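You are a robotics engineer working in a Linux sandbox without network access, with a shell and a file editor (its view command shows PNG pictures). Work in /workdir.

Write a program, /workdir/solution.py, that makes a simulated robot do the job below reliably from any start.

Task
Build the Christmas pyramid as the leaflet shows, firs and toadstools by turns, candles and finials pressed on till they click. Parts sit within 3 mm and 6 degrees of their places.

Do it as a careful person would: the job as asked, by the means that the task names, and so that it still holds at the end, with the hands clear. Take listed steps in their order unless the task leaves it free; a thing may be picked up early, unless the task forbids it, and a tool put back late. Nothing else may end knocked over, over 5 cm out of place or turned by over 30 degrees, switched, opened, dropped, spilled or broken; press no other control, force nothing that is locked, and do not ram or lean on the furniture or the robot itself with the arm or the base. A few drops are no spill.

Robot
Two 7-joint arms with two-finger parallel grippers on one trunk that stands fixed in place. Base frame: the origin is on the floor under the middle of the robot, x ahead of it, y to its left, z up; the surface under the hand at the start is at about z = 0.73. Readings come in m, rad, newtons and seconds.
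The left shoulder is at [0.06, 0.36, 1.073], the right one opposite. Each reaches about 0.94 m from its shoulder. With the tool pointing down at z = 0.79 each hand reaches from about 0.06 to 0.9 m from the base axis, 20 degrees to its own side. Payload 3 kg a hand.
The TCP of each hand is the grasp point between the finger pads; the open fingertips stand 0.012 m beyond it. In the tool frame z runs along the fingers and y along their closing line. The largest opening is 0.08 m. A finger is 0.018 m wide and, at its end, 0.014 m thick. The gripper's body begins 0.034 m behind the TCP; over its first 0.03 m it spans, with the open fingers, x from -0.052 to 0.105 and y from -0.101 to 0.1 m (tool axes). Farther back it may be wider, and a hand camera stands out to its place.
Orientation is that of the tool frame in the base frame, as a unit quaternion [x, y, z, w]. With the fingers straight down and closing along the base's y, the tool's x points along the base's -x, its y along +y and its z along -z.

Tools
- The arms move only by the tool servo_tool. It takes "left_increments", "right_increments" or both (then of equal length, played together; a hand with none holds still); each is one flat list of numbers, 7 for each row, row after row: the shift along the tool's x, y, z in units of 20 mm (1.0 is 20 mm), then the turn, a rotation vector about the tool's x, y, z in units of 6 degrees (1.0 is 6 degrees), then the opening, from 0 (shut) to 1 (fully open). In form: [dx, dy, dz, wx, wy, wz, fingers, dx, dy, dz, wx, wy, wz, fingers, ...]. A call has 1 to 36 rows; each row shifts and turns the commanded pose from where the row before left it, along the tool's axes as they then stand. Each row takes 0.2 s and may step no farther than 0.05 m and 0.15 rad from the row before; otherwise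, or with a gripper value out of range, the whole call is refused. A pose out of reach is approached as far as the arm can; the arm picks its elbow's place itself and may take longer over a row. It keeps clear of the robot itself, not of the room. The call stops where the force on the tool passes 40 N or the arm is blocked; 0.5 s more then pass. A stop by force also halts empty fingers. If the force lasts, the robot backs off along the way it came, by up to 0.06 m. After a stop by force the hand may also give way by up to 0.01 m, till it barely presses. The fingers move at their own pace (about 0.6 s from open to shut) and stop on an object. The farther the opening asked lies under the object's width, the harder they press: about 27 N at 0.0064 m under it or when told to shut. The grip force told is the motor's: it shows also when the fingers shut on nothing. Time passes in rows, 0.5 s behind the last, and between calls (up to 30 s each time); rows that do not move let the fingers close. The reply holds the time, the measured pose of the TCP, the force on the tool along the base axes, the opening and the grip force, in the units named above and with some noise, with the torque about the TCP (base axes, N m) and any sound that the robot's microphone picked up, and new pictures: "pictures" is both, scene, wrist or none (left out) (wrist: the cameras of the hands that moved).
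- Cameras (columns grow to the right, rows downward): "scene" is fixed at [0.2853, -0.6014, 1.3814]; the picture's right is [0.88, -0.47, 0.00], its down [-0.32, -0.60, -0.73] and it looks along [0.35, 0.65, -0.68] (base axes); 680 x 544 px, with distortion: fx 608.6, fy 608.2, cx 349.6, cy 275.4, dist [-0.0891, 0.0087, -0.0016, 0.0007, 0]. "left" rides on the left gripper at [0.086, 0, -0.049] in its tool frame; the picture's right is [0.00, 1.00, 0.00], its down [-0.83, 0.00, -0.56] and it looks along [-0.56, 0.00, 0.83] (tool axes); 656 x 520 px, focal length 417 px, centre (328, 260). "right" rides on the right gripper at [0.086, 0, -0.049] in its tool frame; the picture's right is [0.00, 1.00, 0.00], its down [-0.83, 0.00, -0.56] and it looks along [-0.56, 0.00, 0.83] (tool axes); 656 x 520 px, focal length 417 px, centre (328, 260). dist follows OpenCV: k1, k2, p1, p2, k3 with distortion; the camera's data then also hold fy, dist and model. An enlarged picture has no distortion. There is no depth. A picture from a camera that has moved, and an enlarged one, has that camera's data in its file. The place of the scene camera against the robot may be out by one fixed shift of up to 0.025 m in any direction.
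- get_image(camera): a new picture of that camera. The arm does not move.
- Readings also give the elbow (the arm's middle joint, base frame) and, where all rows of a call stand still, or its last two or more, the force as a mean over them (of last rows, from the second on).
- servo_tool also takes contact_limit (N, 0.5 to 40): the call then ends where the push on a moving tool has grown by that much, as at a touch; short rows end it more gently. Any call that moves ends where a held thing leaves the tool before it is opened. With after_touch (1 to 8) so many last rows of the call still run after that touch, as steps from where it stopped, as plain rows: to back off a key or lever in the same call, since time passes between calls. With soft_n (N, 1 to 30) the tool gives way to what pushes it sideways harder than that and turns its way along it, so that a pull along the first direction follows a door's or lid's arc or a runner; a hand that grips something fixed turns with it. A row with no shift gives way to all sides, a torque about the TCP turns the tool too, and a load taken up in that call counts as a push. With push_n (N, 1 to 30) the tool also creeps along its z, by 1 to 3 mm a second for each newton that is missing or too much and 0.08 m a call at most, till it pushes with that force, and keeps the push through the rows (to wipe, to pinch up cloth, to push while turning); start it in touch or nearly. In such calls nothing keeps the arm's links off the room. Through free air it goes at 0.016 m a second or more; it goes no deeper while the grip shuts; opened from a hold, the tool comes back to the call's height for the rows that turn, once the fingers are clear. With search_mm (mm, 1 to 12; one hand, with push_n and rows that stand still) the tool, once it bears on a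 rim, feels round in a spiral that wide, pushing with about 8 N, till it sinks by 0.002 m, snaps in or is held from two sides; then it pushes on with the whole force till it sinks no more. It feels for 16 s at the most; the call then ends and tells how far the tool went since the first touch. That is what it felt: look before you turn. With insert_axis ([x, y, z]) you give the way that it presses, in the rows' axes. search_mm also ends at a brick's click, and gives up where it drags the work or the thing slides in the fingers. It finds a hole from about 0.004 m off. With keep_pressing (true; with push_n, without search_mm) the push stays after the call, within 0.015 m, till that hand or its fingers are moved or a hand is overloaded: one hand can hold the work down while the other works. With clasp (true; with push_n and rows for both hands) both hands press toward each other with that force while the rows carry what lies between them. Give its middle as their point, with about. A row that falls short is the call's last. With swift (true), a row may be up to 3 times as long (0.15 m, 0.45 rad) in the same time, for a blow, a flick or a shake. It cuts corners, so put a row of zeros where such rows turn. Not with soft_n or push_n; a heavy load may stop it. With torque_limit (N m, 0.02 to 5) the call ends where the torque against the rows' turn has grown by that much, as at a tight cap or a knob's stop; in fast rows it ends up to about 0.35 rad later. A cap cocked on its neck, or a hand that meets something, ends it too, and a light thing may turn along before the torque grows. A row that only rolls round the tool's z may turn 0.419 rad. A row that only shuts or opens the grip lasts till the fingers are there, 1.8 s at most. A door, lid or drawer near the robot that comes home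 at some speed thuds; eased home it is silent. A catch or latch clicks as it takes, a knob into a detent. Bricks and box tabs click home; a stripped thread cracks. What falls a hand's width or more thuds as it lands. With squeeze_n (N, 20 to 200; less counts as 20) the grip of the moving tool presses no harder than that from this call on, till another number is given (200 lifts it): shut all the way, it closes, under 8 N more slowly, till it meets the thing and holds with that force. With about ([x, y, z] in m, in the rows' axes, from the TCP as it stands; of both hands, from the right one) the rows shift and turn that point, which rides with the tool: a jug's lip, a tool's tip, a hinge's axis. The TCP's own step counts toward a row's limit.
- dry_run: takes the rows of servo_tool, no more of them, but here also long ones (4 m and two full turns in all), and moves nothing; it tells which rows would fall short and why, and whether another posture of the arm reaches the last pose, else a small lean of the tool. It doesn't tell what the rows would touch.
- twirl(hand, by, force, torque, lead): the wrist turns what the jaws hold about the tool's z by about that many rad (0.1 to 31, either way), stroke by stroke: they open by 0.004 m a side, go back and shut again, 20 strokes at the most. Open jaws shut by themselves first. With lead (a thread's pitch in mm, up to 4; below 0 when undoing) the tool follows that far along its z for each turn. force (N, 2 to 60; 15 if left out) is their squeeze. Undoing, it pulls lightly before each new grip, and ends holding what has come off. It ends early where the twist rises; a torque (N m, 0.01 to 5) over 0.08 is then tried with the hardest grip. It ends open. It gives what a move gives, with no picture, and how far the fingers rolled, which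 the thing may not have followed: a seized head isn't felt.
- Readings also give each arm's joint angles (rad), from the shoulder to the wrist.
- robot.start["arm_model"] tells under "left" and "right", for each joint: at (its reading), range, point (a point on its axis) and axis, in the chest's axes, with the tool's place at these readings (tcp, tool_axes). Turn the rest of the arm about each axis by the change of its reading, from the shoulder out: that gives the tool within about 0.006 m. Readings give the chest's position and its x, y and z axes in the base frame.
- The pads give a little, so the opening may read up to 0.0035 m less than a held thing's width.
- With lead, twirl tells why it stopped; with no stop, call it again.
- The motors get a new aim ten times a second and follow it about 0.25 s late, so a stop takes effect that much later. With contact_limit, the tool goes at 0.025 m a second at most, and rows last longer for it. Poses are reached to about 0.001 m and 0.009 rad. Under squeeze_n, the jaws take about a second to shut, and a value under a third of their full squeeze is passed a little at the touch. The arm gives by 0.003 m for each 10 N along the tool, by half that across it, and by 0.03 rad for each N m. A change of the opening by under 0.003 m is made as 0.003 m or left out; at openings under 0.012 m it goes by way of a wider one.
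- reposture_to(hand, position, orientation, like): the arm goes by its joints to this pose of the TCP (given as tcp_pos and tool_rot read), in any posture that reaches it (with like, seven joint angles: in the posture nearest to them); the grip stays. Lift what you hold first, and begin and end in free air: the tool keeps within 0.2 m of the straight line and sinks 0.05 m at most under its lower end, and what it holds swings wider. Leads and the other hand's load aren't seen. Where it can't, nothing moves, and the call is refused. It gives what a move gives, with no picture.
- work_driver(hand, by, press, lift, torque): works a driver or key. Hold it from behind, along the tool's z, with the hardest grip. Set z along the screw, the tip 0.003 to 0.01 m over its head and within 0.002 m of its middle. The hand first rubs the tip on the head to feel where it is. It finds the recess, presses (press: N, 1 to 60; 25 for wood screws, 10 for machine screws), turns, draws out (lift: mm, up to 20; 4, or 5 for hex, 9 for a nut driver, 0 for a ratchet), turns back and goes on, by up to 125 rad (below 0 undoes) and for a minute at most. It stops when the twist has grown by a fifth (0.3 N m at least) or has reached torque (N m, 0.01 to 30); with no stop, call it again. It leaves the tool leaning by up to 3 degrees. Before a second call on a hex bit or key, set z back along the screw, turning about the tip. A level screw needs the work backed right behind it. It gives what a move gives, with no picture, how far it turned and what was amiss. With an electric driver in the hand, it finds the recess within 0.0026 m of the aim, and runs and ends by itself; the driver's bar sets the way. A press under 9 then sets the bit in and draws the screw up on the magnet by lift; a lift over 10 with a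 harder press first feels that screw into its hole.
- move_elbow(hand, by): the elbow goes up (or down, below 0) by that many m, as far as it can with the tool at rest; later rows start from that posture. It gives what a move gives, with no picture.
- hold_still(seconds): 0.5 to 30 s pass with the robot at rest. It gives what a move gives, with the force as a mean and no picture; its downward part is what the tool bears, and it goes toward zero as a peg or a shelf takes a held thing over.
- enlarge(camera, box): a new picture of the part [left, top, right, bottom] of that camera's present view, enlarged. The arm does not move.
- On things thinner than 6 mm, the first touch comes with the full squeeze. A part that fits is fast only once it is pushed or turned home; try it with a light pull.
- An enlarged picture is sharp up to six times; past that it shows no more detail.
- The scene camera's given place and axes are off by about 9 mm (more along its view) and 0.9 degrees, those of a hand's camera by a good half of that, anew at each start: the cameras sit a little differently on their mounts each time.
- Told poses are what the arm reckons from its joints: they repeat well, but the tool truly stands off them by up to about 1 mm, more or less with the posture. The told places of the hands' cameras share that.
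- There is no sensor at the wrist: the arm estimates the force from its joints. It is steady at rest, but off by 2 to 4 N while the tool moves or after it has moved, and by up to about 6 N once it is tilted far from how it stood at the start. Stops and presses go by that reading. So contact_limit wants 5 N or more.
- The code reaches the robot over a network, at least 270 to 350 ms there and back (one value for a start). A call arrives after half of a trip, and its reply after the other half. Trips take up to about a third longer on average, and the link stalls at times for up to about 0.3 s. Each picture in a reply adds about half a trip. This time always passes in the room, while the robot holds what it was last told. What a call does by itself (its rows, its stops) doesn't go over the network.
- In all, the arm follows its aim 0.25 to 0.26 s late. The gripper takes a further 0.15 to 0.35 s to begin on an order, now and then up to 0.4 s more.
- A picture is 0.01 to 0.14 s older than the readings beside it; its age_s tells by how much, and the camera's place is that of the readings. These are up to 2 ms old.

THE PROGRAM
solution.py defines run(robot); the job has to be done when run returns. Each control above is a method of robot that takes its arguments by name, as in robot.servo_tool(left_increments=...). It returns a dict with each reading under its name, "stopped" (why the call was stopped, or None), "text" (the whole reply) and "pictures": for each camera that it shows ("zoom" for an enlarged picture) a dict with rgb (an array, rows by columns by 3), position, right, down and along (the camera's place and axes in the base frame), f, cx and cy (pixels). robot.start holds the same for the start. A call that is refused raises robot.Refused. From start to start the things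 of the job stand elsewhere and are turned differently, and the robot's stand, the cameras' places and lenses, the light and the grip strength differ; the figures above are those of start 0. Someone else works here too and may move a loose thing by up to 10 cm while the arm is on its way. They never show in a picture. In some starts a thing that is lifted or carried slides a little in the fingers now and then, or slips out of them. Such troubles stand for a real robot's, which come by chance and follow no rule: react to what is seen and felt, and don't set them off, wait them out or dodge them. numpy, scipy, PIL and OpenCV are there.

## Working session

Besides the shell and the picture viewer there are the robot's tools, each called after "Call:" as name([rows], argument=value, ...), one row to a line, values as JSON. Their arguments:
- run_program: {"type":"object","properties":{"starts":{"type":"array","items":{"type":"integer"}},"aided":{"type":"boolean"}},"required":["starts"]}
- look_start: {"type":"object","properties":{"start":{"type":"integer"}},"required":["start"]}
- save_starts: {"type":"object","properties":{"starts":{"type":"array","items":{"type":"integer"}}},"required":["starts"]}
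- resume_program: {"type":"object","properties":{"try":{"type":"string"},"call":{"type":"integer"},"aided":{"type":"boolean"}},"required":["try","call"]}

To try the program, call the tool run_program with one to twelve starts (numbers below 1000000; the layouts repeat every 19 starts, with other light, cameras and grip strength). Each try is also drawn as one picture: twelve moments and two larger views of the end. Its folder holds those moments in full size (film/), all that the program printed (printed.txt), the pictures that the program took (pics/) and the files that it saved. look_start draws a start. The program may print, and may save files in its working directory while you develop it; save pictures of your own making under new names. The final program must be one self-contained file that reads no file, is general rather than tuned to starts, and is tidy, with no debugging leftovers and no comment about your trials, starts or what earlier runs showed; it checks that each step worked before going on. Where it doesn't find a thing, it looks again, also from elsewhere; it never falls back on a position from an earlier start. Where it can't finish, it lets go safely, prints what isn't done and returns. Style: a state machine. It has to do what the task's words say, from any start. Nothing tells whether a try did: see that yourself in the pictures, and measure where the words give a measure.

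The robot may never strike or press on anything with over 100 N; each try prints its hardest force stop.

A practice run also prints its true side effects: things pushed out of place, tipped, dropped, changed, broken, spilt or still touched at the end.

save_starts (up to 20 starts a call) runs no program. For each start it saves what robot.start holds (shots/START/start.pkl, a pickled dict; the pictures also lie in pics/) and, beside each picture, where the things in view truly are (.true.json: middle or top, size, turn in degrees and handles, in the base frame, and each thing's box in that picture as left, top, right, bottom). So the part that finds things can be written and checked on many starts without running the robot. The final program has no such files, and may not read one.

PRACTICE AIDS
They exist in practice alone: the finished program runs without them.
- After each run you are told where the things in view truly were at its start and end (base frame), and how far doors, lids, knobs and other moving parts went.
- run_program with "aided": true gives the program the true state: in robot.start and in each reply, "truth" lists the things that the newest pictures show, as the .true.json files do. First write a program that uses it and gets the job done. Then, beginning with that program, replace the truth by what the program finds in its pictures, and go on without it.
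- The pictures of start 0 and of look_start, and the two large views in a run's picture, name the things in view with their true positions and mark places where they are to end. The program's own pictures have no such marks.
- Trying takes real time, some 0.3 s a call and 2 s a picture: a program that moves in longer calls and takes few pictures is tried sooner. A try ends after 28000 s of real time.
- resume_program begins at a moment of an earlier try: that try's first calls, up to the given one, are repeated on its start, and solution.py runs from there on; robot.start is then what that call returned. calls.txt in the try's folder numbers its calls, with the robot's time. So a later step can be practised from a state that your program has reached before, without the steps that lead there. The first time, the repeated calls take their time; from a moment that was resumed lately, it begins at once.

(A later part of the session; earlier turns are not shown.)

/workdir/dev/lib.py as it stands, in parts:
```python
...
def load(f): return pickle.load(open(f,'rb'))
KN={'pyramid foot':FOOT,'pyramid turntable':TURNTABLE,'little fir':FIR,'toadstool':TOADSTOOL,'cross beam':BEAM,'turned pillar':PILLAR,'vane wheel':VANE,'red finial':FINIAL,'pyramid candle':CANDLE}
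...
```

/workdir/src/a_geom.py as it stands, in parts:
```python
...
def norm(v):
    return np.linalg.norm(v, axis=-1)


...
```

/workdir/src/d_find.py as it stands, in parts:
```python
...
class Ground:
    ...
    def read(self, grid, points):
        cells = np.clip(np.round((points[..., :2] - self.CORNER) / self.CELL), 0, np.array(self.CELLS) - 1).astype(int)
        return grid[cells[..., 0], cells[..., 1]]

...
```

```bash
cd /workdir && cat src/g_hand.py src/h_job.py
```

```text
# ------------------------------------------------------------------ driving a hand

class Trouble(Exception):
    """A step did not work out; the message says what was seen or felt."""


class Hand:
    """One arm with its gripper and camera. load is the thing that it holds, and grasp its pose in the tool."""

    def __init__(self, robot, name):
        self.robot, self.name = robot, name
        self.side = 1 if name == "left" else -1
        self.chain = Chain(robot.start, name)
        self.mount, self.cast, self.bias, self.offset = np.eye(4), None, np.zeros(3), np.zeros(3)
        self.load, self.grasp, self.width, self.clicked = None, None, 0.0, False
        self.read(robot.start)
        self.jaws = self.opening

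    def read(self, reply, aim=None):
        """Takes in a reply. Poses are kept as the camera's data have them, which differ from the TCP's by offset."""
        key = self.name + "_"
        told = pose(reply[key + "tcp_pos"], Rotation.from_quat(reply[key + "tool_rot"]).as_matrix())
        self.joints, self.opening = np.array(reply[key + "joint angles"]), reply[key + "opening"]
        self.force, self.stopped = np.array(reply[key + "force"]), reply.get("stopped")
        self.clicked |= bool(re.search("heard:.*(snap|click)", reply["text"]))
        picture = (reply.get("pictures") or {}).get(self.name)
        self.view = picture and self.develop(picture, self.opening)
        lag = np.eye(4) if aim is None or self.stopped else inverse(shifted(told, self.offset)) @ aim
        if self.view:
            self.offset = self.view.tool[:3, 3] - told[:3, 3]
        self.tool = shifted(told, self.offset)
        distance, angle = apart(np.eye(4), lag)
        self.aim = blend(self.tool, self.tool @ lag, 1 / max(1, distance / (2 * MM), angle / (0.7 * DEG)))

    @property
    def holding(self):
        return self.opening > 0.45 * self.width

    def look(self):
        """A picture with the hand at rest."""
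        if not self.view:
            self.glide((self.aim, MM), picture=True)
        return self.view

    def glance(self):
        """A quick picture."""
        return self.develop(self.robot.get_image(camera=self.name)["pictures"][self.name], self.opening)

    def develop(self, picture, opening):
        return View(picture, opening, self.mount, self.cast, self.bias)

    def glide(self, *legs, picture=False, **options):
        """Moves the tool along straight legs, each given as its end and the length of its rows."""
        poses = [self.aim]
        for end, pace in legs:
            distance, angle = apart(poses[-1], end)
            count = max(1, math.ceil(max(distance / pace, angle / min(0.12, pace * 10)) - 0.01))
            poses += [blend(poses[-1], end, (k + 1) / count) for k in range(count)]
        steps = [inverse(a) @ b for a, b in zip(poses, poses[1:])]
        rows = [[*(step[:3, 3] / 0.02), *(rotvec(step[:3, :3]) / (6 * DEG)), min(1.0, self.jaws / 0.08)] for step in steps]
        for first in range(0, len(rows), 36):
            last = min(first + 36, len(rows))
            options[self.name + "_increments"] = np.ravel(rows[first:last]).tolist()
            options["pictures"] = "wrist" if picture and last == len(rows) else "none"
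            self.read(self.robot.servo_tool(**options), poses[last])
            if self.stopped:
                break

    def feel(self, push):
        """Feels round on a rim till the load sinks in, and then pushes it straight down with that force."""
        rows = {self.name + "_increments": [0] * 6 + [self.jaws / 0.08]}
        self.read(self.robot.servo_tool(**rows, push_n=push, search_mm=3, insert_axis=(-self.aim[2, :3]).tolist(),
                                        pictures="none"))

    def set_jaws(self, opening, picture=False):
        self.jaws = opening
        self.glide((self.aim, MM), picture=picture)

    def swing(self, joints):
        """Moves straight from posture to posture."""
        tool = self.chain.forward(joints)[0][0]
        reply = self.robot.reposture_to(hand=self.name, position=tool[:3, 3].tolist(), like=joints.tolist(),
                                        orientation=Rotation.from_matrix(tool[:3, :3]).as_quat().tolist())
        self.read(reply, shifted(tool, self.offset))

    def balls(self):
        """Balls round the arm and the hand, for the other arm to keep clear of."""
        hand = np.array([(0, y, -0.07, 0.07) for y in (-0.07, 0, 0.07)] + [(0, 0, 0, 0.07), (0.08, 0, -0.06, 0.04)])
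        return np.vstack([self.chain.links(self.joints)[0], carried(self.tool, hand)])


# ------------------------------------------------------------------ the job

STEPS = (FOOT, TURNTABLE, *[FIR, TOADSTOOL] * 2, *[PILLAR] * 2, *[CANDLE] * 4, BEAM, *[FINIAL] * 2, VANE)
# The views of a hand's tour: shifts from the middle of the work, bearing (both toward the hand's side), tilt, distance.
TOUR = ((0, 0, -45, 0, 0.34), (0, 0.04, 20, -15, 0.34), (-0.03, 0.24, 35, -5, 0.38), (-0.04, 0.38, 5, -20, 0.40),
        (-0.03, 0.28, -30, -10, 0.38))
TALLEST, TOUCH, PRESS, MOST_TROUBLES = 0.19, 8, 32, 14


class Job:
    """The state machine. Each state does one step, checks it, and returns the next state."""

    def __init__(self, robot):
        self.robot, self.hands = robot, [Hand(robot, name) for name in HANDS]
        self.scene = self.planner = self.middle = self.carry = None
        self.hand, self.way, self.doubt = self.hands[0], None, None
        self.troubles = self.searches = self.tries = 0

    def run(self):
        state = self.orient
        while state:
            try:
                state = state()
            except (Trouble, self.robot.Refused) as trouble:
                print(f"{state.__name__}: {trouble}")
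                self.troubles += 1
                ending = state in (self.give_up, self.finish)
                state = None if ending else self.recover if self.troubles < MOST_TROUBLES else self.give_up
        undone = collections.Counter(STEPS) - collections.Counter(thing.kind for thing in (self.scene.built if self.scene else ()))
        print("Not done: " + ", ".join(f"{n} {kind.name}" for kind, n in undone.items()) if undone else "The pyramid is built.")

    # -------------------------------------------------------------- getting about

    def travel(self, hand, joints):
        barred = []
        while len(barred) < 6:
            route = self.planner.route(hand, joints, barred)
            if route is None:
                break
            try:
                for posture in route:
                    hand.swing(posture)
                    self.watch(hand)
                return
            except self.robot.Refused:
                barred.append(posture)
        raise Trouble(f"the {hand.name} arm finds no free route")

    @staticmethod
    def watch(hand):
        """Checks that a move through free air ran its course, and that the load is still held."""
        if hand.load and not hand.holding:
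            raise Trouble(f"the {hand.load.kind.name} has left the fingers")
        if hand.stopped:
            raise Trouble(f"the {hand.name} arm was stopped: {hand.stopped}")

    def park(self, hand):
        at = pose((0.36, 0.5 * hand.side, 1.1), tool_frame(0, 0))
        if norm(hand.tool[:3, 3] - at[:3, 3]) > 0.03:
            self.travel(hand, hand.chain.solve(at)[0][0])

    def use(self, hand):
        """Makes that hand the working one and takes the other out of its way."""
        self.hand = hand
        self.park(self.hands[hand is self.hands[0]])

    def tour(self, hand, middle, stops, turned=0):
        self.use(hand)
        if hand.jaws < 0.07 and not hand.load:
            hand.set_jaws(0.08)
        views = []
        for dx, dy, bearing, tilt, distance in stops:
            joints = self.planner.viewpoint(hand, middle + (dx, dy * hand.side, 0), (bearing + turned) * hand.side * DEG,
                                            tilt * DEG, distance)
            if joints is not None:
                self.travel(hand, joints)
                views.append(hand.glance())
        return views

    # -------------------------------------------------------------- states: finding the parts

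    def orient(self):
        """Finds the table, and roughly the middle of the work, in the pictures of the start."""
        views = [hand.view or hand.glance() for hand in self.hands]
        for view in views:
            seat_by_fingers([view])
        self.scene = Scene(Ground(views))
        self.scene.ground.ceiling[:] = TABLE_TOP + TALLEST
        self.planner = Planner(self.scene, self.hands)
        search = Search(FOOT, views, [])
        spots = self.scene.ground.spots(search.pitch)
        guesses = search.guesses(spots, FOOT.rests)
        self.middle = search.sharpen(guesses[0])[:3, 3] if len(guesses) else spots.mean(0)
        return self.survey

    def calibrate(self, hand):
        """Finds the foot with this hand's camera, and on it how the camera sits; gives the views taken."""
        for aside in (0, 0.06, -0.2, 0.25):
            views = self.tour(hand, self.middle + (0, aside, 0), TOUR[:2])
            if len(views) == 2:
                seat_by_fingers(views)
                search = Search(FOOT, views, [])
                foot = search.best(self.scene.ground.spots(search.pitch, self.middle + (0, aside, 0), 0.2), FOOT.rests, 0.4)
                mount, quality = seat_by_foot(views, foot) if foot else (None, 0)
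                if quality > 0.65:
                    hand.mount, hand.cast, self.middle = mount, np.mean([view.cast for view in views], 0), foot.pose[:3, 3]
                    return views
        raise Trouble(f"the {hand.name} camera does not find the foot")

    def survey(self):
        """Looks over the table with both hands, makes the two arms agree on where the foot is, and finds the parts."""
        tours = [(hand, self.calibrate(hand), self.middle, self.tour(hand, self.middle, TOUR[2:])) for hand in self.hands[::-1]]
        views = []
        for hand, first, middle, rest in tours:
            step = (tours[0][2] + tours[1][2]) / 2 - middle
            hand.bias, hand.view = hand.bias + step * (norm(step) < 4 * MM), None
            views += [hand.develop(view.picture, view.opening) for view in first + rest]
        self.scene.ground = Ground(views)
        self.scene.take_stock(views)
        self.scene.ground.add_holders(views, self.scene.things)
        return self.choose

    def review(self):
        """Looks from three sides at a spot where things were not as expected."""
        hand, point, self.doubt = self.hand, np.append(self.doubt[:2], TABLE_TOP + 0.02), None
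        views = self.tour(hand, point, [(0, 0, bearing, -10, 0.32) for bearing in (-50, 0, 40)])
        self.scene.take_stock(views, hand.load)
        return self.choose

    def search(self):
        """Looks for missing parts all over the table, each time from other sides."""
        self.searches += 1
        if self.searches > 3:
            print("Not found: " + ", ".join(kind.name for kind in self.scene.missing()))
            return self.give_up
        views = [view for hand in sorted(self.hands, key=lambda item: item is not self.hand)
                 for view in self.tour(hand, self.middle, TOUR, (12, -25, 30)[self.searches - 1])]
        self.scene.take_stock(views)
        if self.scene.missing():
            self.scene.take_stock(views, leaning=True)
        return self.choose

    # -------------------------------------------------------------- states: moving a part

    def choose(self):
        """Plans the next step of the leaflet."""
        scene, held, self.way, self.carry, self.tries = self.scene, self.hand.load, None, None, 0
        done = collections.Counter(thing.kind for thing in scene.built)
        kind = held.kind if held else next((kind for k, kind in enumerate(STEPS) if STEPS[:k + 1].count(kind) > done[kind]), None)
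        if self.doubt is not None:
            return self.review
        if not held and scene.missing() and (self.searches < 1 or kind and not scene.loose(kind)):
            return self.search
        if kind is None:
            return self.inspect
        if not held and scene.seated(kind):
            scene.build_in(*scene.seated(kind))
            return self.choose
        self.carry = self.planner.foot_move() if kind is FOOT else self.planner.next_move(kind)
        if kind is FOOT and not self.carry and not held:
            scene.build_in(scene.loose(FOOT)[0], None)
            return self.choose
        if not self.carry:
            self.doubt = scene.loose(kind)[0].heart
            raise Trouble(f"no way is free to move the {kind.name}")
        return self.convey if held else self.approach

    def approach(self):
        """Goes over the part and checks that it lies as it was seen."""
        thing, way = self.carry.thing, self.carry.pick
        self.use(way.hand)
        self.travel(way.hand, way.joints)
        way.hand.set_jaws(way.opening, picture=True)
        before = thing.pose
        if thing in self.scene.built:
            self.sight()
        elif not self.scene.close_look(thing, way.hand.view):
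            self.scene.ghosts.append(thing.heart)
            self.lose(thing, f"the {thing.kind.name} is not where it was")
        motion = matched(before, thing.pose, thing.kind.turned) @ inverse(before)
        distance, angle = apart(way.tool, motion @ way.tool)
        if distance > 5 * MM or angle > 8 * DEG:
            self.doubt = thing.heart if distance > 15 * MM else None
            raise Trouble(f"the {thing.kind.name} lies {distance / MM:.0f} mm and {angle / DEG:.0f} degrees off")
        way.tool = pose((motion @ way.tool)[:3, 3], way.tool[:3, :3]) if thing.upright and thing.kind.turned else motion @ way.tool
        return self.grip

    def lose(self, thing, reason):
        self.scene.forget(thing)
        self.doubt, self.searches = thing.heart, 0
        raise Trouble(reason)

    def sight(self):
        if not self.scene.sight(self.hand.look()):
            self.doubt = self.scene.built[0].heart
            raise Trouble("the pyramid does not show as expected")

    def grip(self):
        """Goes down and shuts the fingers on the part."""
        hand, thing, self.way = self.hand, self.carry.thing, self.carry.pick
        way = self.way
        hand.glide((shifted(way.tool, UP * way.rise * 0.8), 5 * MM), (shifted(way.tool, UP * 6 * MM), 5 * MM),
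                   (way.tool, 3 * MM), contact_limit=TOUCH)
        if hand.tool[2, 3] - way.tool[2, 3] > 3 * MM:
            raise Trouble(f"the fingers met something {(hand.tool[2, 3] - way.tool[2, 3]) / MM:.0f} mm over the grasp")
        hand.set_jaws(0)
        if not -5 * MM < hand.opening - way.grasp.width < 2.5 * MM:
            raise Trouble(f"the fingers shut to {hand.opening / MM:.0f} mm on the {thing.kind.name}")
        if self.carry.twist:
            return self.twist
        taken = inverse(hand.tool) @ way.tool @ inverse(way.grasp.tool)
        taken = shifted(taken, (0, -(inverse(hand.tool) @ way.tool)[1, 3], 0))
        hand.load, hand.width = thing, way.grasp.width
        hand.grasp = matched(inverse(hand.tool) @ thing.pose, taken, thing.kind.turned)
        return self.lift

    def twist(self):
        """Turns the turntable so that a free seat comes within reach."""
        hand, turntable = self.hand, self.carry.thing
        hand.glide(*[(tool, 0.02) for tool in twist_path(hand.aim, turntable, self.carry.twist)])
        self.watch(hand)
        self.scene.twist(self.carry.twist)
        hand.set_jaws(self.way.opening)
        self.rise(picture=True)
        self.sight()
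        return self.choose

    def rise(self, picture=False):
        """Goes straight up to where the hand hovers over its present work."""
        hand, way = self.hand, self.way
        top = shifted(hand.aim, UP * max(0, way.tool[2, 3] + way.rise - hand.aim[2, 3]))
        hand.glide((blend(hand.aim, top, 0.3), 5 * MM), (top, 12 * MM), picture=picture)
        self.way = None
        self.watch(hand)

    def lift(self):
        self.rise()
        return self.convey

    def convey(self):
        """Carries the part to over its goal."""
        self.travel(self.hand, self.carry.place.joints)
        self.way = self.carry.place
        return self.aim

    def observe(self):
        """Measures in one picture how the part sits in the fingers, and where the pyramid stands."""
        hand, thing = self.hand, self.hand.load
        view = hand.look()
        self.watch(hand)
        slips = np.mgrid[-12:13:2, :1, -12:13:2, -20:21:4].reshape(4, -1).T
        poses = np.tile(np.eye(4), (len(slips), 1, 1))
        poses[:, :3, :3], poses[:, :3, 3] = turn(np.outer(slips[:, 3] * DEG, (0, 1, 0))), slips[:, :3] * MM
        thing.pose = view.tool @ hand.grasp
        quality = refit(thing, view, self.scene.others(thing), view.tool @ poses @ hand.grasp,
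                        Play(view.tool, (1.2, 0.4, 1.2), (0.7, 3, 0.7)))
        if quality < 0.35:
            raise Trouble(f"the {thing.kind.name} does not show in the fingers as expected")
        hand.grasp = inverse(view.tool) @ thing.pose
        if self.carry.goal.slot:
            self.sight()

    def wanted(self, height):
        """The tool's pose that holds the part at that height over its goal."""
        hand, goal = self.hand, self.carry.goal
        at = goal.slot.pose if goal.slot else goal.pose
        if goal.slot and hand.load.kind is BEAM:
            at = self.scene.beam_target(over_rod=height > 45 * MM)
        return matched(hand.tool @ hand.grasp, shifted(at, UP * height), hand.load.kind.turned) @ inverse(hand.grasp)

    def aim(self):
        """Brings the part to just over its place, correcting by what the camera shows."""
        hand, kind, slot = self.hand, self.hand.load.kind, self.carry.goal.slot
        self.observe()
        lowest = self.wanted(0)
        if (self.planner.hand_room(lowest[None], hand.opening + 4 * MM, self.scene.balls(hand.load)) < -3 * MM
                or not hand.chain.solve(lowest, hand.joints)[1]):
            raise Trouble(f"as the {kind.name} sits in the fingers, the hand cannot bring it home")
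        for height in ([kind.plug + 4 * MM] + [28 * MM] * (kind is BEAM)) if slot else ():
            for _ in range(4):
                wanted = self.wanted(height)
                over = shifted(wanted, UP * max(0, hand.aim[2, 3] - wanted[2, 3]) * 0.6)
                hand.glide((over, 5 * MM), (wanted, 5 * MM), picture=True, contact_limit=TOUCH)
                self.watch(hand)
                self.observe()
                distance, angle = apart(hand.tool @ hand.grasp, self.wanted(height) @ hand.grasp)
                if distance < 2 * MM and angle < 2 * DEG:
                    break
            else:
                raise Trouble(f"the {kind.name} does not come to rest over its place")
        return self.insert

    def height(self):
        """How far the held part is over its goal."""
        return self.hand.tool[2, 3] - self.wanted(0)[2, 3]

    def insert(self):
        """Lowers the part till it sits, and presses it home if it is one that clicks."""
        hand, kind, slot = self.hand, self.hand.load.kind, self.carry.goal.slot
        hand.clicked = False
        above = self.wanted(min(self.height(), kind.plug + 3 * MM if slot else 0.03))
        hand.glide((above, 5 * MM), (self.wanted(5 * MM), 3 * MM), (self.wanted(-1.5 * MM if slot else -0.5 * MM), 1.7 * MM),
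                   contact_limit=TOUCH)
        if slot and hand.holding and not hand.clicked and self.height() > 3 * MM:
            hand.feel(10)
        for depth in (9 * MM, 13 * MM):
            if slot and kind.clicks and hand.holding and not hand.clicked and self.height() < kind.plug - 4 * MM:
                hand.glide((shifted(hand.tool, -UP * (depth + max(0, self.height()))), 1.5 * MM), contact_limit=PRESS)
        if hand.holding and not hand.clicked and self.height() > 3 * MM:
            self.tries += 1
            if self.tries > 2:
                raise Trouble(f"the {kind.name} stops {self.height() / MM:.0f} mm short of its place")
            hand.glide((self.wanted(kind.plug + 6 * MM), 4 * MM))
            return self.aim
        return self.release

    def release(self):
        """Eases off, lets go and draws back."""
        hand, thing = self.hand, self.hand.load
        if hand.force[2] > 6:
            hand.glide((shifted(hand.aim, UP * hand.force[2] * 0.2 * MM), 2 * MM))
        thing.pose, hand.load = self.wanted(0) @ hand.grasp, None
        hand.set_jaws(self.way.opening)
        self.rise(picture=True)
        return self.check

    def check(self):
        """Checks in a picture that the part sits in its place."""
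        scene, thing, slot, view = self.scene, self.carry.thing, self.carry.goal.slot, self.hand.look()
        if slot:
            self.sight()
            thing.pose = matched(thing.pose, slot.pose, thing.kind.turned)
        leans = np.mgrid[-15:16:5, -15:16:5, 0:15:2].reshape(3, -1).T
        poses = np.tile(thing.pose, (len(leans), 1, 1))
        poses[:, :3, :3] = turn(leans * (DEG, DEG, 0)) @ poses[:, :3, :3]
        quality = refit(thing, view, scene.others(thing), shifted(poses, leans * (0, 0, MM)),
                        Play(thing.pose, (0.7, 0.7, 1.5) if slot else (2, 2, 0.7), (1.5, 1.5, 4)))
        distance, angle = apart(thing.pose, matched(thing.pose, slot.pose, thing.kind.turned)) if slot else (0, 0)
        if not (slot and thing.kind.clicks and self.hand.clicked):
            if quality < 0.4:
                self.lose(thing, f"the {thing.kind.name} does not show where it was put")
            if distance > 2.5 * MM or angle > 5 * DEG:
                self.doubt = thing.heart
                raise Trouble(f"the {thing.kind.name} is not home: {distance / MM:.1f} mm and {angle / DEG:.1f} degrees off")
        if not slot:
            scene.settle(thing)
        if slot or thing.kind is FOOT:
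            scene.build_in(thing, slot)
            self.troubles = 0
            print(f"The {thing.kind.name} is in place.")
        return self.choose

    # -------------------------------------------------------------- states: trouble and the end

    def recover(self):
        """Draws the hand back after a step that went wrong, so that the job can be planned anew."""
        hand = self.hand
        if not self.scene or not self.scene.things:
            return self.survey if self.planner else self.orient
        if self.carry:
            self.carry.thing.failures[hand, self.carry.pick.grasp] += 0.5
        if hand.load and not hand.holding:
            self.scene.forget(hand.load)
            self.doubt, self.searches, hand.load = hand.tool[:3, 3], 0, None
        if self.way:
            if not hand.load and hand.jaws < self.way.opening:
                hand.set_jaws(self.way.opening)
            self.rise()
        return self.choose

    def inspect(self):
        """Looks the whole pyramid over once more."""
        views = self.tour(self.hand, self.scene.built[0].pose[:3, 3] + UP * 0.08, [(0, 0, bearing, 10, 0.34) for bearing in (-45, 15)])
        self.scene.take_stock(views)
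        return self.finish if len(self.scene.built) == len(STEPS) else self.choose

    def give_up(self):
        """Sets down what is held, as gently as can be."""
        hand = self.hand
        if hand.load:
            start = hand.aim
            hand.glide((shifted(start, UP * (TABLE_TOP - start[2, 3])), 4 * MM), contact_limit=6)
            hand.load = None
            hand.set_jaws(hand.opening + 2 * LETTING_GO)
            hand.glide((start, 10 * MM))
        return self.finish

    def finish(self):
        """Takes both hands clear of the table."""
        for hand in sorted(self.hands, key=lambda item: item is not self.hand) if self.planner else ():
            self.park(hand)
        return None


def run(robot):
    Job(robot).run()
```

```bash
cd /workdir && cat dev/hook.py mk.py dev/ed.py dev/lib.py dev/t35.py
```

```text
# ---- development hooks (not part of the final program)
import pickle, time, os, zlib, traceback
LOG=open('log.txt','w'); NV=[0]; TRUTH={}; JOB=[None]
np.set_printoptions(precision=1,suppress=True,linewidth=200)
def log(*a): print(*a,file=LOG,flush=True)
class Spy:
    def __init__(s,r): s.r=r; s.start=r.start; s.Refused=r.Refused; s.n=0; s.t=0; s.truth=r.start.get('truth')
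    def __getattr__(s,name):
        f=getattr(s.r,name)
        def g(**k):
            try: r=f(**k)
            except s.Refused as e: s.n+=1; log('   REFUSED',name,e); raise
            s.n+=1; s.t=r.get('t',s.t)
            if r.get('truth'): s.truth=r['truth']
            h=k.get('hand') or ('left' if 'left_increments' in k else 'right')
            if name=='servo_tool':
                extra=[l for l in r['text'].split('\n') if not l.startswith(('t:','left','right','chest','truth','stopped'))]
                log('   #%d servo %s rows %d lim %s -> z %.1f F %s open %.1f'%(s.n,h[0],len(k[h+'_increments'])//7,k.get('contact_limit') or k.get('push_n') and 'FEEL',r[h+'_tcp_pos'][2]*1e3-730,r[h+'_force'],r[h+'_opening']*1e3),(r.get('stopped') or '')[:160 if k.get('push_n') else 75],extra or '')
            elif name=='reposture_to': log('   #%d swing %s'%(s.n,h[0]),np.array(r[h+'_tcp_pos'])*1e3,'qerr %.2f'%np.abs(np.array(k['like'])-r[h+'_joint angles']).max(),'open %.1f'%(r[h+'_opening']*1e3),r.get('stopped') or '')
            return r
        return g
_vinit=View.__init__
def vinit(self,picture,opening,mount=np.eye(4),cast=None,bias=np.zeros(3)):
    _vinit(self,picture,opening,mount,cast,bias); NV[0]+=1; self.n=NV[0]; j=JOB[0]
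    if j:
        pic=dict(picture); pic['rgb']=cv2.imencode('.png',np.asarray(picture['rgb']),[cv2.IMWRITE_PNG_COMPRESSION,1])[1]
        pickle.dump(dict(pic=pic,opening=opening,mount=mount,cast=cast,bias=bias,truth=j.robot.truth,call=j.robot.n),open('v%03d.pkl'%self.n,'wb'))
View.__init__=vinit
KN={'pyramid foot':FOOT,'pyramid turntable':TURNTABLE,'little fir':FIR,'toadstool':TOADSTOOL,'cross beam':BEAM,'turned pillar':PILLAR,'vane wheel':VANE,'red finial':FINIAL,'pyramid candle':CANDLE}
def err(t):
    c=apply(t.pose,t.kind.middle); tt=[x for x in JOB[0].robot.truth or () if KN.get(x['name']) is t.kind]
    if not tt: return ''
    x=min(tt,key=lambda x:norm(c-x['centre'])); return 'err %s tilt %.0f/%d z0 %.0f'%((c-x['centre'])*1e3,angle_between(UP,t.pose[:3,2])/DEG,x['tilt'],x['foot_top_z'][0]*1e3-730)
def snap(j):
    sc=j.scene
    return dict(things=[(t.kind.name,t.pose,t in sc.built,t.slot and (sc.things.index(t.slot.holder),t.slot.point,t.slot.number)) for t in sc.things],built=[sc.things.index(t) for t in sc.built],
        bias=[h.bias for h in j.hands],hands=[(h.joints,h.mount,h.cast,h.grasp,h.load and h.load in sc.things and sc.things.index(h.load),h.width,h.jaws) for h in j.hands],middle=j.middle,hand=j.hands.index(j.hand),view=NV[0],call=j.robot.n)
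def wrap_state(name):
    f=getattr(Job,name)
    def g(self):
        t0=time.process_time(); log('%s t=%.0f call %d view %d'%(name.upper(),self.robot.t,self.robot.n,NV[0]))
        if self.scene and self.scene.things: pickle.dump(snap(self),open('s%03d_%s.pkl'%(self.robot.n,name),'wb'))
        known=list(self.scene.things) if self.scene else []
        try: r=f(self)
        except Trouble as e: log('  TROUBLE',e); raise
        if name in('search','review','inspect'): log('    forgot',[t.kind.name for t in known if t not in self.scene.things],'missing',[k.name for k in self.scene.missing()])
        if name=='survey': g_=self.scene.ground; pickle.dump(zlib.compress(pickle.dumps(g_.__dict__)),open('ground.pkl','wb'))
        if name in('survey','search','review','inspect'):
            for t in self.scene.things:
              if name=='survey' or t not in known or t.score<0.6: log('    ',t.kind.name,'%.2f'%t.score,t.pose[:3,3]*1e3,'axis',t.pose[:3,2]*10,err(t))
        if name=='choose' and self.carry and r in(self.approach,self.convey):
            c=self.carry; log('  plan',c.thing.kind.name,c.pick.hand.name,'cost %.1f'%c.cost,'twist %.0f'%(c.twist/DEG),'slot' if c.goal.slot else 'spot','tilts %.0f/%.0f'%(angle_between(-UP,c.pick.tool[:3,2])/DEG,angle_between(-UP,c.place.tool[:3,2])/DEG),'up' if c.place.tool[2,0]>0 else 'low','at',c.pick.grasp.tool[:3,3]*1e3,'open %.0f'%(c.pick.opening*1e3))
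        if name in('approach','check'): log('  ',self.carry.thing.kind.name,err(self.carry.thing))
        if name=='check' and self.carry.goal.slot: t=self.carry.thing; log('   off slot',(t.pose[:3,3]-self.carry.goal.slot.pose[:3,3])*1e3)
        if time.process_time()-t0>2: log('   cpu %.1f'%(time.process_time()-t0))
        return r
    g.__name__=name; setattr(Job,name,g)
for _n in 'orient survey review search choose approach grip twist lift convey aim insert release check recover inspect give_up finish'.split():
    if hasattr(Job,_n): wrap_state(_n)
_refit=refit
def refit(thing,view,*a,**k):
    p0=thing.pose; q=_refit(thing,view,*a,**k); d=inverse(view.tool)@thing.pose@inverse(p0)@view.tool
    log('    refit v%d q %.2f'%(view.n,q),d[:3,3]*1e3,rotvec(d[:3,:3])/DEG,err(thing)); return q
_sight=Scene.sight
def sight(self,view):
    p0=self.built[0].pose; r=_sight(self,view); f=self.built[0]
    log('    sight v%d %s q %.2f'%(view.n,r,LASTFIT[0].quality(*self.built)),(f.pose[:3,3]-p0[:3,3])*1e3,err(f),*['tt lean %s yaw %.0f'%(t.pose[:2,2]*178,yaw_of(t.pose)/DEG) for t in self.placed(TURNTABLE)]); return r
Scene.sight=sight
LASTFIT=[None]; _finit=Fit.__init__
def finit(self,*a,**k): _finit(self,*a,**k); LASTFIT[0]=self
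Fit.__init__=finit
_confirm=Search.confirm
def confirm(self,start,rough=False,**k):
    t=_confirm(self,start,rough,**k)
    if not rough: log('    confirm %s v%s score %.2f moved'%(t.kind.name,[v.n for v in self.views],t.score),(t.heart-apply(start,t.kind.heart))*1e3)
    return t
Search.confirm=confirm
_height=Job.height
def height(self): h=_height(self); log('    height %.1f'%(h*1e3)); return h
Job.height=height
def run(robot):
    j=Job(Spy(robot)); JOB[0]=j; t0=time.time()
    if RESUME:
        j.scene=Scene(Ground.__new__(Ground)); j.scene.ground.__dict__=pickle.loads(zlib.decompress(RESUME['ground'])); j.planner=Planner(j.scene,j.hands); S=RESUME['snap']
        K={k.name:k for k in Scene.KINDS}; j.scene.things=[Thing(K[n],p) for n,p,_,_ in S['things']]; j.scene.built=[j.scene.things[i] for i in S['built']]
        for t,(_,_,_,sl) in zip(j.scene.things,S['things']): t.slot=sl and Slot(j.scene.things[sl[0]],sl[1]/MM,sl[2])
        for h,(_,m,c,g,l,w,jw) in zip(j.hands,S['hands']): h.mount,h.cast,h.grasp,h.width,h.jaws,h.view=m,c,g,w,jw,None; h.load=None if l is None else j.scene.things[l]
        for h,b in zip(j.hands,S.get('bias',())): h.bias=b
        j.middle=S['middle']; j.hand=j.hands[S['hand']]; j.orient=j.choose
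    if STOP_AFTER:
        ch=j.choose
        def choose():
            return None if len(j.scene.built)>=STOP_AFTER else ch()
        j.choose=choose
        if RESUME: j.orient=choose
    try: j.run()
    except Exception: log(traceback.format_exc()); print(traceback.format_exc()[-700:])
    print('sim %.0f real %.0f cpu %.0f calls %d views %d troubles %d'%(j.robot.t,time.time()-t0,time.process_time(),j.robot.n,NV[0],j.troubles))
# usage: mk.py final | dev [stop_after] [run_dir snapshot]
import sys,pickle,base64,glob
src=''.join(open('/workdir/src/'+f+'.py').read() for f in('a_geom','b_parts','c_fit','d_find','e_arm','f_plan','g_hand','h_job'))
if sys.argv[1]=='dev':
    src=src.replace('''            print(f"The {thing.kind.name} is in place.")\n''','')+open('/workdir/dev/hook.py').read()+'STOP_AFTER=%d\n'%int((sys.argv[2:] or [0])[0])
    if len(sys.argv)>3:
        d=dict(ground=pickle.load(open(sys.argv[3]+'/ground.pkl','rb')),snap=pickle.load(open(glob.glob(sys.argv[3]+'/s%03d_choose.pkl'%int(sys.argv[4]))[0],'rb')))
        src+='import base64\nRESUME=pickle.loads(base64.b64decode(%r))\n'%base64.b64encode(pickle.dumps(d))
    else: src+='RESUME=None\n'
open('/workdir/solution.py','w').write(src); compile(src,'s','exec')
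def sub(f,a,b,n=1):
    p='/workdir/'+(f if '/' in f else 'src/'+f+'.py'); s=open(p).read()
    assert s.count(a)==n,(f,s.count(a),a[:80]); open(p,'w').write(s.replace(a,b))
def between(f,a,b,new):
    p='/workdir/'+(f if '/' in f else 'src/'+f+'.py'); s=open(p).read(); assert s.count(a)==1,(f,s.count(a),a); i=s.index(a); j=s.index(b,i+1) if b else len(s)
    open(p,'w').write(s[:i]+new+s[j:])
import pickle,sys,time,glob,zlib,types
for _f in ('a_geom','b_parts','c_fit','d_find','e_arm','f_plan','g_hand','h_job'): exec(open(f'/workdir/src/{_f}.py').read())
np.set_printoptions(precision=1,suppress=True,linewidth=170)
def load(f): return pickle.load(open(f,'rb'))
KN={'pyramid foot':FOOT,'pyramid turntable':TURNTABLE,'little fir':FIR,'toadstool':TOADSTOOL,'cross beam':BEAM,'turned pillar':PILLAR,'vane wheel':VANE,'red finial':FINIAL,'pyramid candle':CANDLE}
def RV(run,n,mount=None,cast=None):
    d=load('/workdir/runs/%s/v%03d.pkl'%(run,n)); pic=dict(d['pic']); pic['rgb']=cv2.imdecode(pic['rgb'],1)
    v=View(pic,d['opening'],d['mount'] if mount is None else mount,d['cast'] if cast is None else cast,d.get('bias',np.zeros(3))); v.truth=d['truth']; v.n=n; v.call=d['call']; v.mount=d['mount']; return v
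def draw(view,bodies,others=(),sc=1,col=(0,255,255)):
    im=cv2.resize(view.rgb[:,:,::-1],None,fx=sc,fy=sc,interpolation=cv2.INTER_CUBIC).copy()
    for b in bodies:
        l,n,_=visible_edges(b,view,list(bodies)+list(others),most=500)
        for u in (view.project(apply(b.pose,l))+.5)*sc-.5:
            x,y=int(round(u[0])),int(round(u[1]))
            if 0<=x<im.shape[1] and 0<=y<im.shape[0]: im[y,x]=col
    return im
def tile(ims,cols,f='/workdir/view/a.png',sc=1):
    ims=[cv2.resize(i,None,fx=sc,fy=sc,interpolation=cv2.INTER_AREA) for i in ims]; ims+=[ims[0]*0]*(-len(ims)%cols)
    cv2.imwrite(f,np.vstack([np.hstack(ims[i:i+cols]) for i in range(0,len(ims),cols)]))
PAL=np.array([(0,0,0),(0,0,255),(0,255,0),(80,200,255),(20,70,140),(255,255,255),(200,90,60),(70,110,70)],np.float32)
def classes(v): return np.uint8(v.colours@PAL)
def scene_of(run,snapfile):
    S=load(glob.glob('/workdir/runs/%s/%s*.pkl'%(run,snapfile))[0]); sc=Scene(Ground.__new__(Ground)); sc.ground.__dict__=pickle.loads(zlib.decompress(load('/workdir/runs/%s/ground.pkl'%run)))
    K={k.name:k for k in Scene.KINDS}; sc.things=[Thing(K[n],p) for n,p,_,_ in S['things']]; sc.built=[sc.things[i] for i in S['built']]
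    for t,(_,_,_,sl) in zip(sc.things,S['things']): t.slot=sl and Slot(sc.things[sl[0]],sl[1]/MM,sl[2])
    return sc,S
def raw(run):
    if not run.startswith('00'): return [[load('runs/%s/v%03d.pkl'%(run,n)) for n in r] for r in(range(3,8),range(8,13))]
    return [[load(f'runs/{run}/{h}{k}.pkl') for k in range(5)] for h in HANDS]
def pic(d):
    p=dict(d['pic'])
    if np.ndim(p['rgb'])<3: p['rgb']=cv2.imdecode(p['rgb'],1)
    return p
def survey(run):
    import os
    R=raw(run); T=list({(t['name'],*t['centre']):t for h in R for d in h for t in d['truth'] if t['name'] in KN}.values()); tf=[t for t in T if 'foot' in t['name']][0]; cal=[]; f='/tmp/cal_%s.pkl'%run
    if os.path.exists(f): cal=load(f)
    else:
        for h in R:
            vs=[View(pic(d),d['opening']) for d in h[:2]]; b=Body(FOOT.shape,pose((*tf['centre'][:2],.73))@spin(tf['yaw']*DEG)); seat_by_fingers(vs); M,q=seat_by_foot(vs,b); cal.append((M,b.pose[:3,3],vs[0].cast))
        pickle.dump(cal,open(f,'wb'))
    mid=np.mean([c[1] for c in cal],0)
    return [View(pic(d),d['opening'],M,c,mid-p) for h,(M,p,c) in zip(R,cal) for d in h],T
def crop(v,p,bodies=(),r=28,sc=5):
    u=v.project(np.array(p))
    if not v.inside(u,r): return None
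    im=draw(v,list(bodies),sc=sc); x,y=(u*sc).astype(int); return im[y-r*sc:y+r*sc,x-r*sc:x+r*sc]
def ceil_overlay(im,v,g,sc=1):
    for lvl,col in((.735,(255,200,0)),(.745,(255,0,255))):
        m=np.uint8(g.ceiling>lvl); e=m-cv2.erode(m,np.ones((3,3))); P=g.points[e>0].copy(); P[:,2]=g.ceiling[e>0]
        for u in v.project(P)*sc:
            if np.abs(u).max()<5000: cv2.circle(im,(int(u[0]),int(u[1])),1,col,-1)
    return im
exec(open('/workdir/dev/lib.py').read())
for run in sys.argv[1:]:
    vs,T=survey(run)
    t0=time.time(); S=Scene(Ground(vs)); S.take_stock(vs); S.ground.add_holders(vs,S.things); print(run,'%.1f'%(time.time()-t0),[k.name for k in S.missing()]); out=[]
    for th in S.things:
        c=apply(th.pose,th.kind.middle); tt=[t for t in T if KN[t['name']] is th.kind]
        if tt: t=min(tt,key=lambda t:norm(c-t['centre'])); out.append('%s %.2f %.1f/%.0f'%(th.kind.name[:3],th.score,norm(c-t['centre'])*1e3,angle_between(UP,th.pose[:3,2])/DEG-t['tilt']))
    print('  ',' | '.join(out))
    cv2.imwrite(f'/workdir/view/g_{run}.png',np.uint8((S.ground.ceiling-.73)*8000+S.ground.table*50)[60:260,120:600])
```

View /workdir/start0/pics/000_scene.png

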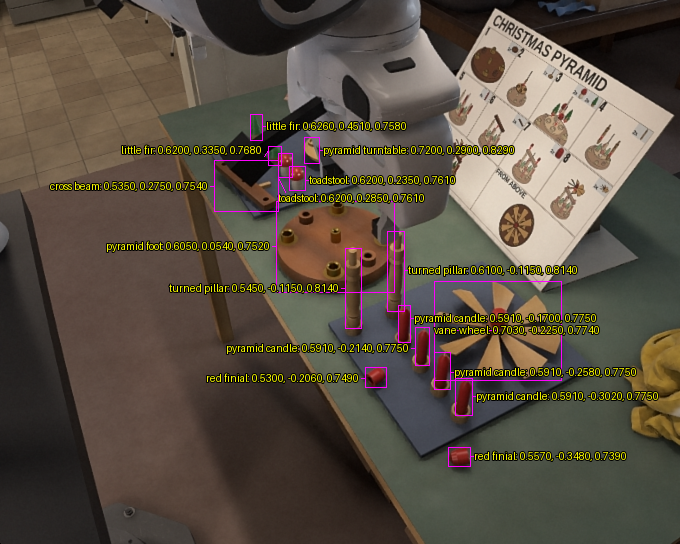

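View /workdir/view/a.png

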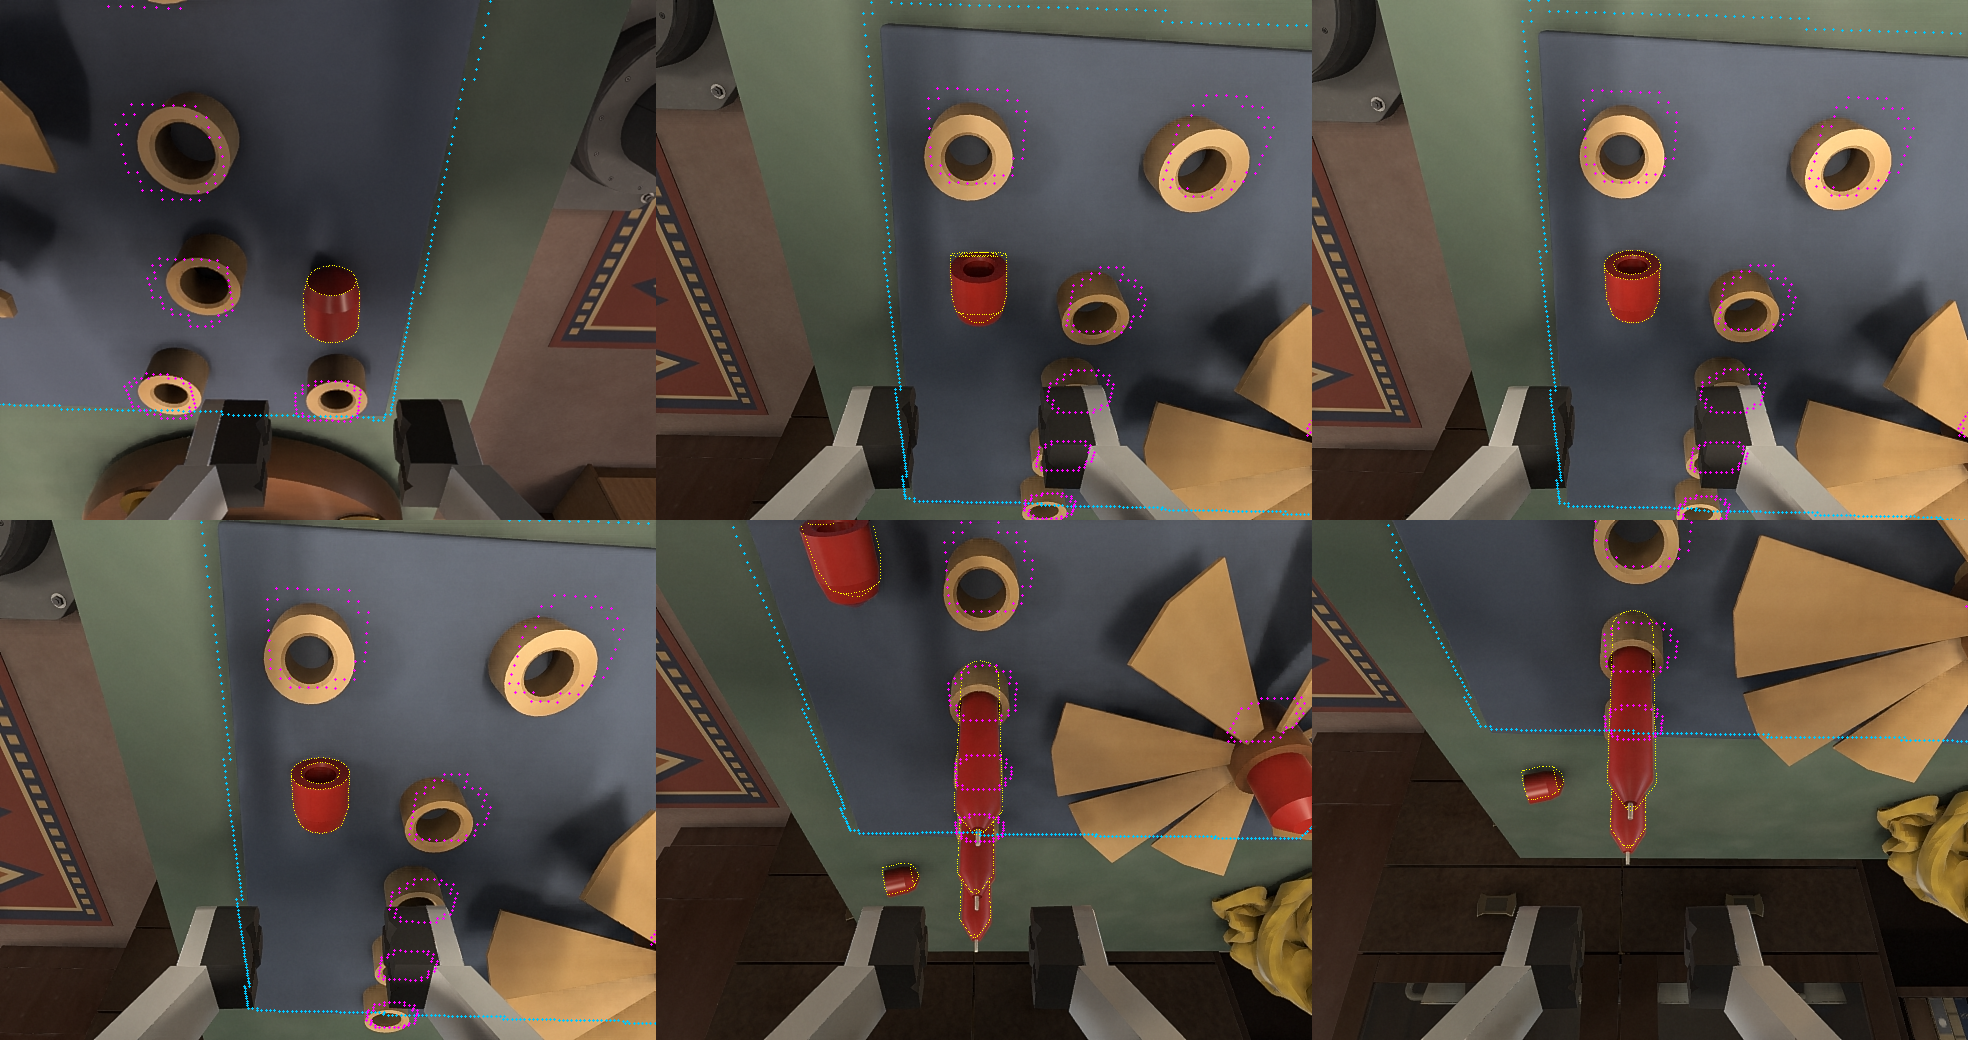

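```bash
cd /workdir && export OMP_NUM_THREADS=1 OPENBLAS_NUM_THREADS=1 && grep -n "confirm\|TROUBLE\|plan" runs/011_start12/log.txt | head -60; ls runs/011_start12 | grep "^v" | tail -3; python3 - <<'E'
exec(open('/workdir/dev/lib.py').read())
import json
for n in range(19):
    T={}
    for f in glob.glob(f'shots/{n}/pics/*.true.json'):
        d=json.load(open(f)); d=d if isinstance(d,list) else d.get('things',d)
        for t in d:
            if t.get('name') in KN: T[(t['name'],*t['centre'])]=t
    T=list(T.values()); H=np.array([t['centre'] for t in T if 'candle' in t['name'] or 'pillar' in t['name']])
    print(n,len(T),[('%.0f'%(norm(H[:,:2]-t['centre'][:2]).min()*1e3),t['tilt'],round(t['centre'][2]*1e3-730)) for t in T if 'finial' in t['name']],[ (t['name'][-5:],t['tilt']) for t in T if t['tilt']>3 and 'finial' not in t['name']])
E
```

```text
2:  plan candle left cost 0.2 twist 0 slot tilts 15/15 low at [-0.8  0.  55.9] open 26
8:    confirm candle v[2] score 0.60 moved [-1.1  4.8  5.8]
44:  plan candle left cost 0.4 twist 0 slot tilts 15/15 low at [-0.8  0.  55.9] open 26
51:    confirm candle v[6] score 0.49 moved [0.8 5.3 5.7]
52:  TROUBLE the candle lies 7 mm and 3 degrees off
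55:  plan candle left cost 0.2 twist 0 slot tilts 17/15 up at [-0.8  0.  55.9] open 26
60:    confirm candle v[7] score 0.74 moved [ 1.  -5.4 -0.6]
94:  plan candle left cost 0.4 twist 0 slot tilts 15/15 low at [-0.8  0.  55.9] open 26
99:    confirm candle v[11] score 0.53 moved [0.2 5.8 6.1]
100:  TROUBLE the candle lies 8 mm and 3 degrees off
103:  plan candle left cost 0.4 twist 0 slot tilts 27/30 low at [-1.5  0.  55.6] open 26
107:    confirm candle v[12] score 0.35 moved [-1.   3.5  0.8]
108:  TROUBLE the candle is not where it was
116:    confirm vane wheel v[13, 14, 15] score 0.96 moved [ 0.7 -2.8  0.5]
117:    confirm candle v[13, 14, 15] score 0.80 moved [ 0.9 -1.6  2.6]
118:    confirm finial v[13, 14, 15] score 0.95 moved [-1.2 -2.5 -0. ]
119:    confirm finial v[13, 14, 15] score 0.79 moved [ 0.8 -1.4  3.3]
140:  plan candle left cost 0.4 twist 0 slot tilts 15/15 low at [-0.8  0.  55.9] open 26
144:    confirm candle v[16] score 0.58 moved [-5.2  5.   5.9]
178:  plan candle right cost 0.4 twist 0 slot tilts 15/15 low at [-0.8  0.  55.9] open 26
183:    confirm candle v[20] score 0.74 moved [0.3 2.7 0.2]
216:  plan beam left cost 0.3 twist 0 slot tilts 15/15 up at [-30.8   0.   14.9] open 38
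222:    confirm beam v[24] score 0.99 moved [-0.5 -1.5 -1.2]
256:  plan finial right cost 2.5 twist 0 slot tilts 1/90 up at [-8.5  0.  13.5] open 31
261:    confirm finial v[29] score 0.94 moved [-1.9  5.1 -1.8]
262:  TROUBLE the finial lies 6 mm and 0 degrees off
265:  plan finial right cost 2.5 twist 0 slot tilts 28/75 up at [-8.4  0.  14.3] open 31
269:    confirm finial v[30] score 0.91 moved [-0.5  1.2 -1.2]
303:  plan finial right cost 3.2 twist 0 slot tilts 1/90 up at [-8.5  0.  15.5] open 31
308:    confirm finial v[34] score 0.95 moved [ 0.2 -0.  -0.1]
312:  TROUBLE the fingers met something 10 mm over the grasp
316:  plan finial left cost 3.3 twist 0 slot tilts 1/90 low at [-8.5  0.  15.5] open 31
322:    confirm finial v[35] score 0.66 moved [ 1.1 -2.8  1.6]
323:  TROUBLE the finial lies 4 mm and 28 degrees off
326:  plan finial left cost 2.3 twist 0 slot tilts 3/60 low at [-8.1  0.  17. ] open 31
330:    confirm finial v[36] score 0.78 moved [ 0.1 -3.1 -1.6]
331:  TROUBLE the finial lies 8 mm and 27 degrees off
334:  plan finial left cost 3.0 twist 0 slot tilts 0/90 low at [-8.5  0.  13.5] open 31
338:    confirm finial v[37] score 0.93 moved [ 0.   0.  -0.2]
342:  TROUBLE the fingers met something 9 mm over the grasp
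346:  plan finial left cost 3.2 twist 0 slot tilts 15/75 low at [-8.4  0.  16.3] open 31
350:    confirm finial v[38] score 0.88 moved [-0.1  0.  -0.6]
354:  TROUBLE the fingers met something 12 mm over the grasp
358:  plan finial right cost 3.5 twist 0 slot tilts 0/90 low at [-8.5  0.  15.5] open 31
364:    confirm finial v[39] score 0.93 moved [-1.2  2.2  0.6]
368:  TROUBLE the fingers met something 9 mm over the grasp
372:  plan finial right cost 3.2 twist 0 slot tilts 0/90 low at [-8.5  0.  13.5] open 31
376:    confirm finial v[40] score 0.93 moved [ 0.1 -0.1 -0.1]
380:  TROUBLE the fingers met something 9 mm over the grasp
384:  plan finial right cost 3.4 twist 0 slot tilts 15/75 low at [-8.4  0.  16.3] open 31
388:    confirm finial v[41] score 0.88 moved [-0.1  0.3 -0.5]
392:  TROUBLE the fingers met something 12 mm over the grasp
396:  plan finial right cost 3.7 twist 0 slot tilts 15/75 up at [-8.4  0.  16.3] open 31
400:    confirm finial v[42] score 0.94 moved [-0.2  3.6  0.6]
404:  TROUBLE the fingers met something 10 mm over the grasp
408:  plan finial right cost 3.5 twist 0 slot tilts 1/90 up at [-8.5  0.  15.5] open 31
412:    confirm finial v[43] score 0.95 moved [ 0.6  0.4 -0.8]
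416:  TROUBLE the fingers met something 10 mm over the grasp
420:  plan finial right cost 3.7 twist 0 slot tilts 1/90 up at [-8.5  0.  13.5] open 31
424:    confirm finial v[44] score 0.94 moved [0.4 0.1 0. ]
v045.pkl
v046.pkl
v047.pkl
0 16 [('62', 90, 19), ('57', 104, 9)] []
1 16 [('69', 90, 19), ('58', 104, 9)] [('e fir', 100), (' beam', 7)]
2 16 [('54', 0, 21), ('57', 90, 19)] [('e fir', 99), ('stool', 82)]
3 16 [('41', 90, 19), ('92', 104, 9)] [('e fir', 99)]
4 16 [('38', 90, 19), ('47', 90, 19)] []
5 16 [('73', 86, 9), ('65', 89, 9)] []
6 16 [('45', 90, 19), ('63', 90, 9)] []
7 16 [('119', 89, 9), ('68', 89, 9)] [('stool', 88), (' beam', 7)]
8 16 [('65', 90, 19), ('54', 0, 21)] [('stool', 82)]
9 16 [('47', 90, 19), ('115', 104, 9)] [('stool', 82)]
10 16 [('53', 90, 19), ('68', 90, 19)] [('stool', 82)]
11 16 [('47', 90, 19), ('108', 90, 9)] [('stool', 82)]
12 16 [('40', 90, 19), ('94', 104, 9)] []
13 16 [('30', 90, 19), ('50', 90, 19)] [('e fir', 99), (' beam', 35)]
14 16 [('63', 90, 19), ('93', 104, 9)] [('e fir', 99)]
15 16 [('110', 90, 9), ('71', 90, 19)] [('stool', 82)]
16 16 [('74', 90, 9), ('59', 90, 19)] []
17 16 [('56', 90, 19), ('117', 90, 9)] [('e fir', 99), ('stool', 85)]
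18 16 [('57', 90, 19), ('61', 104, 9)] [('e fir', 99), (' beam', 7)]
```

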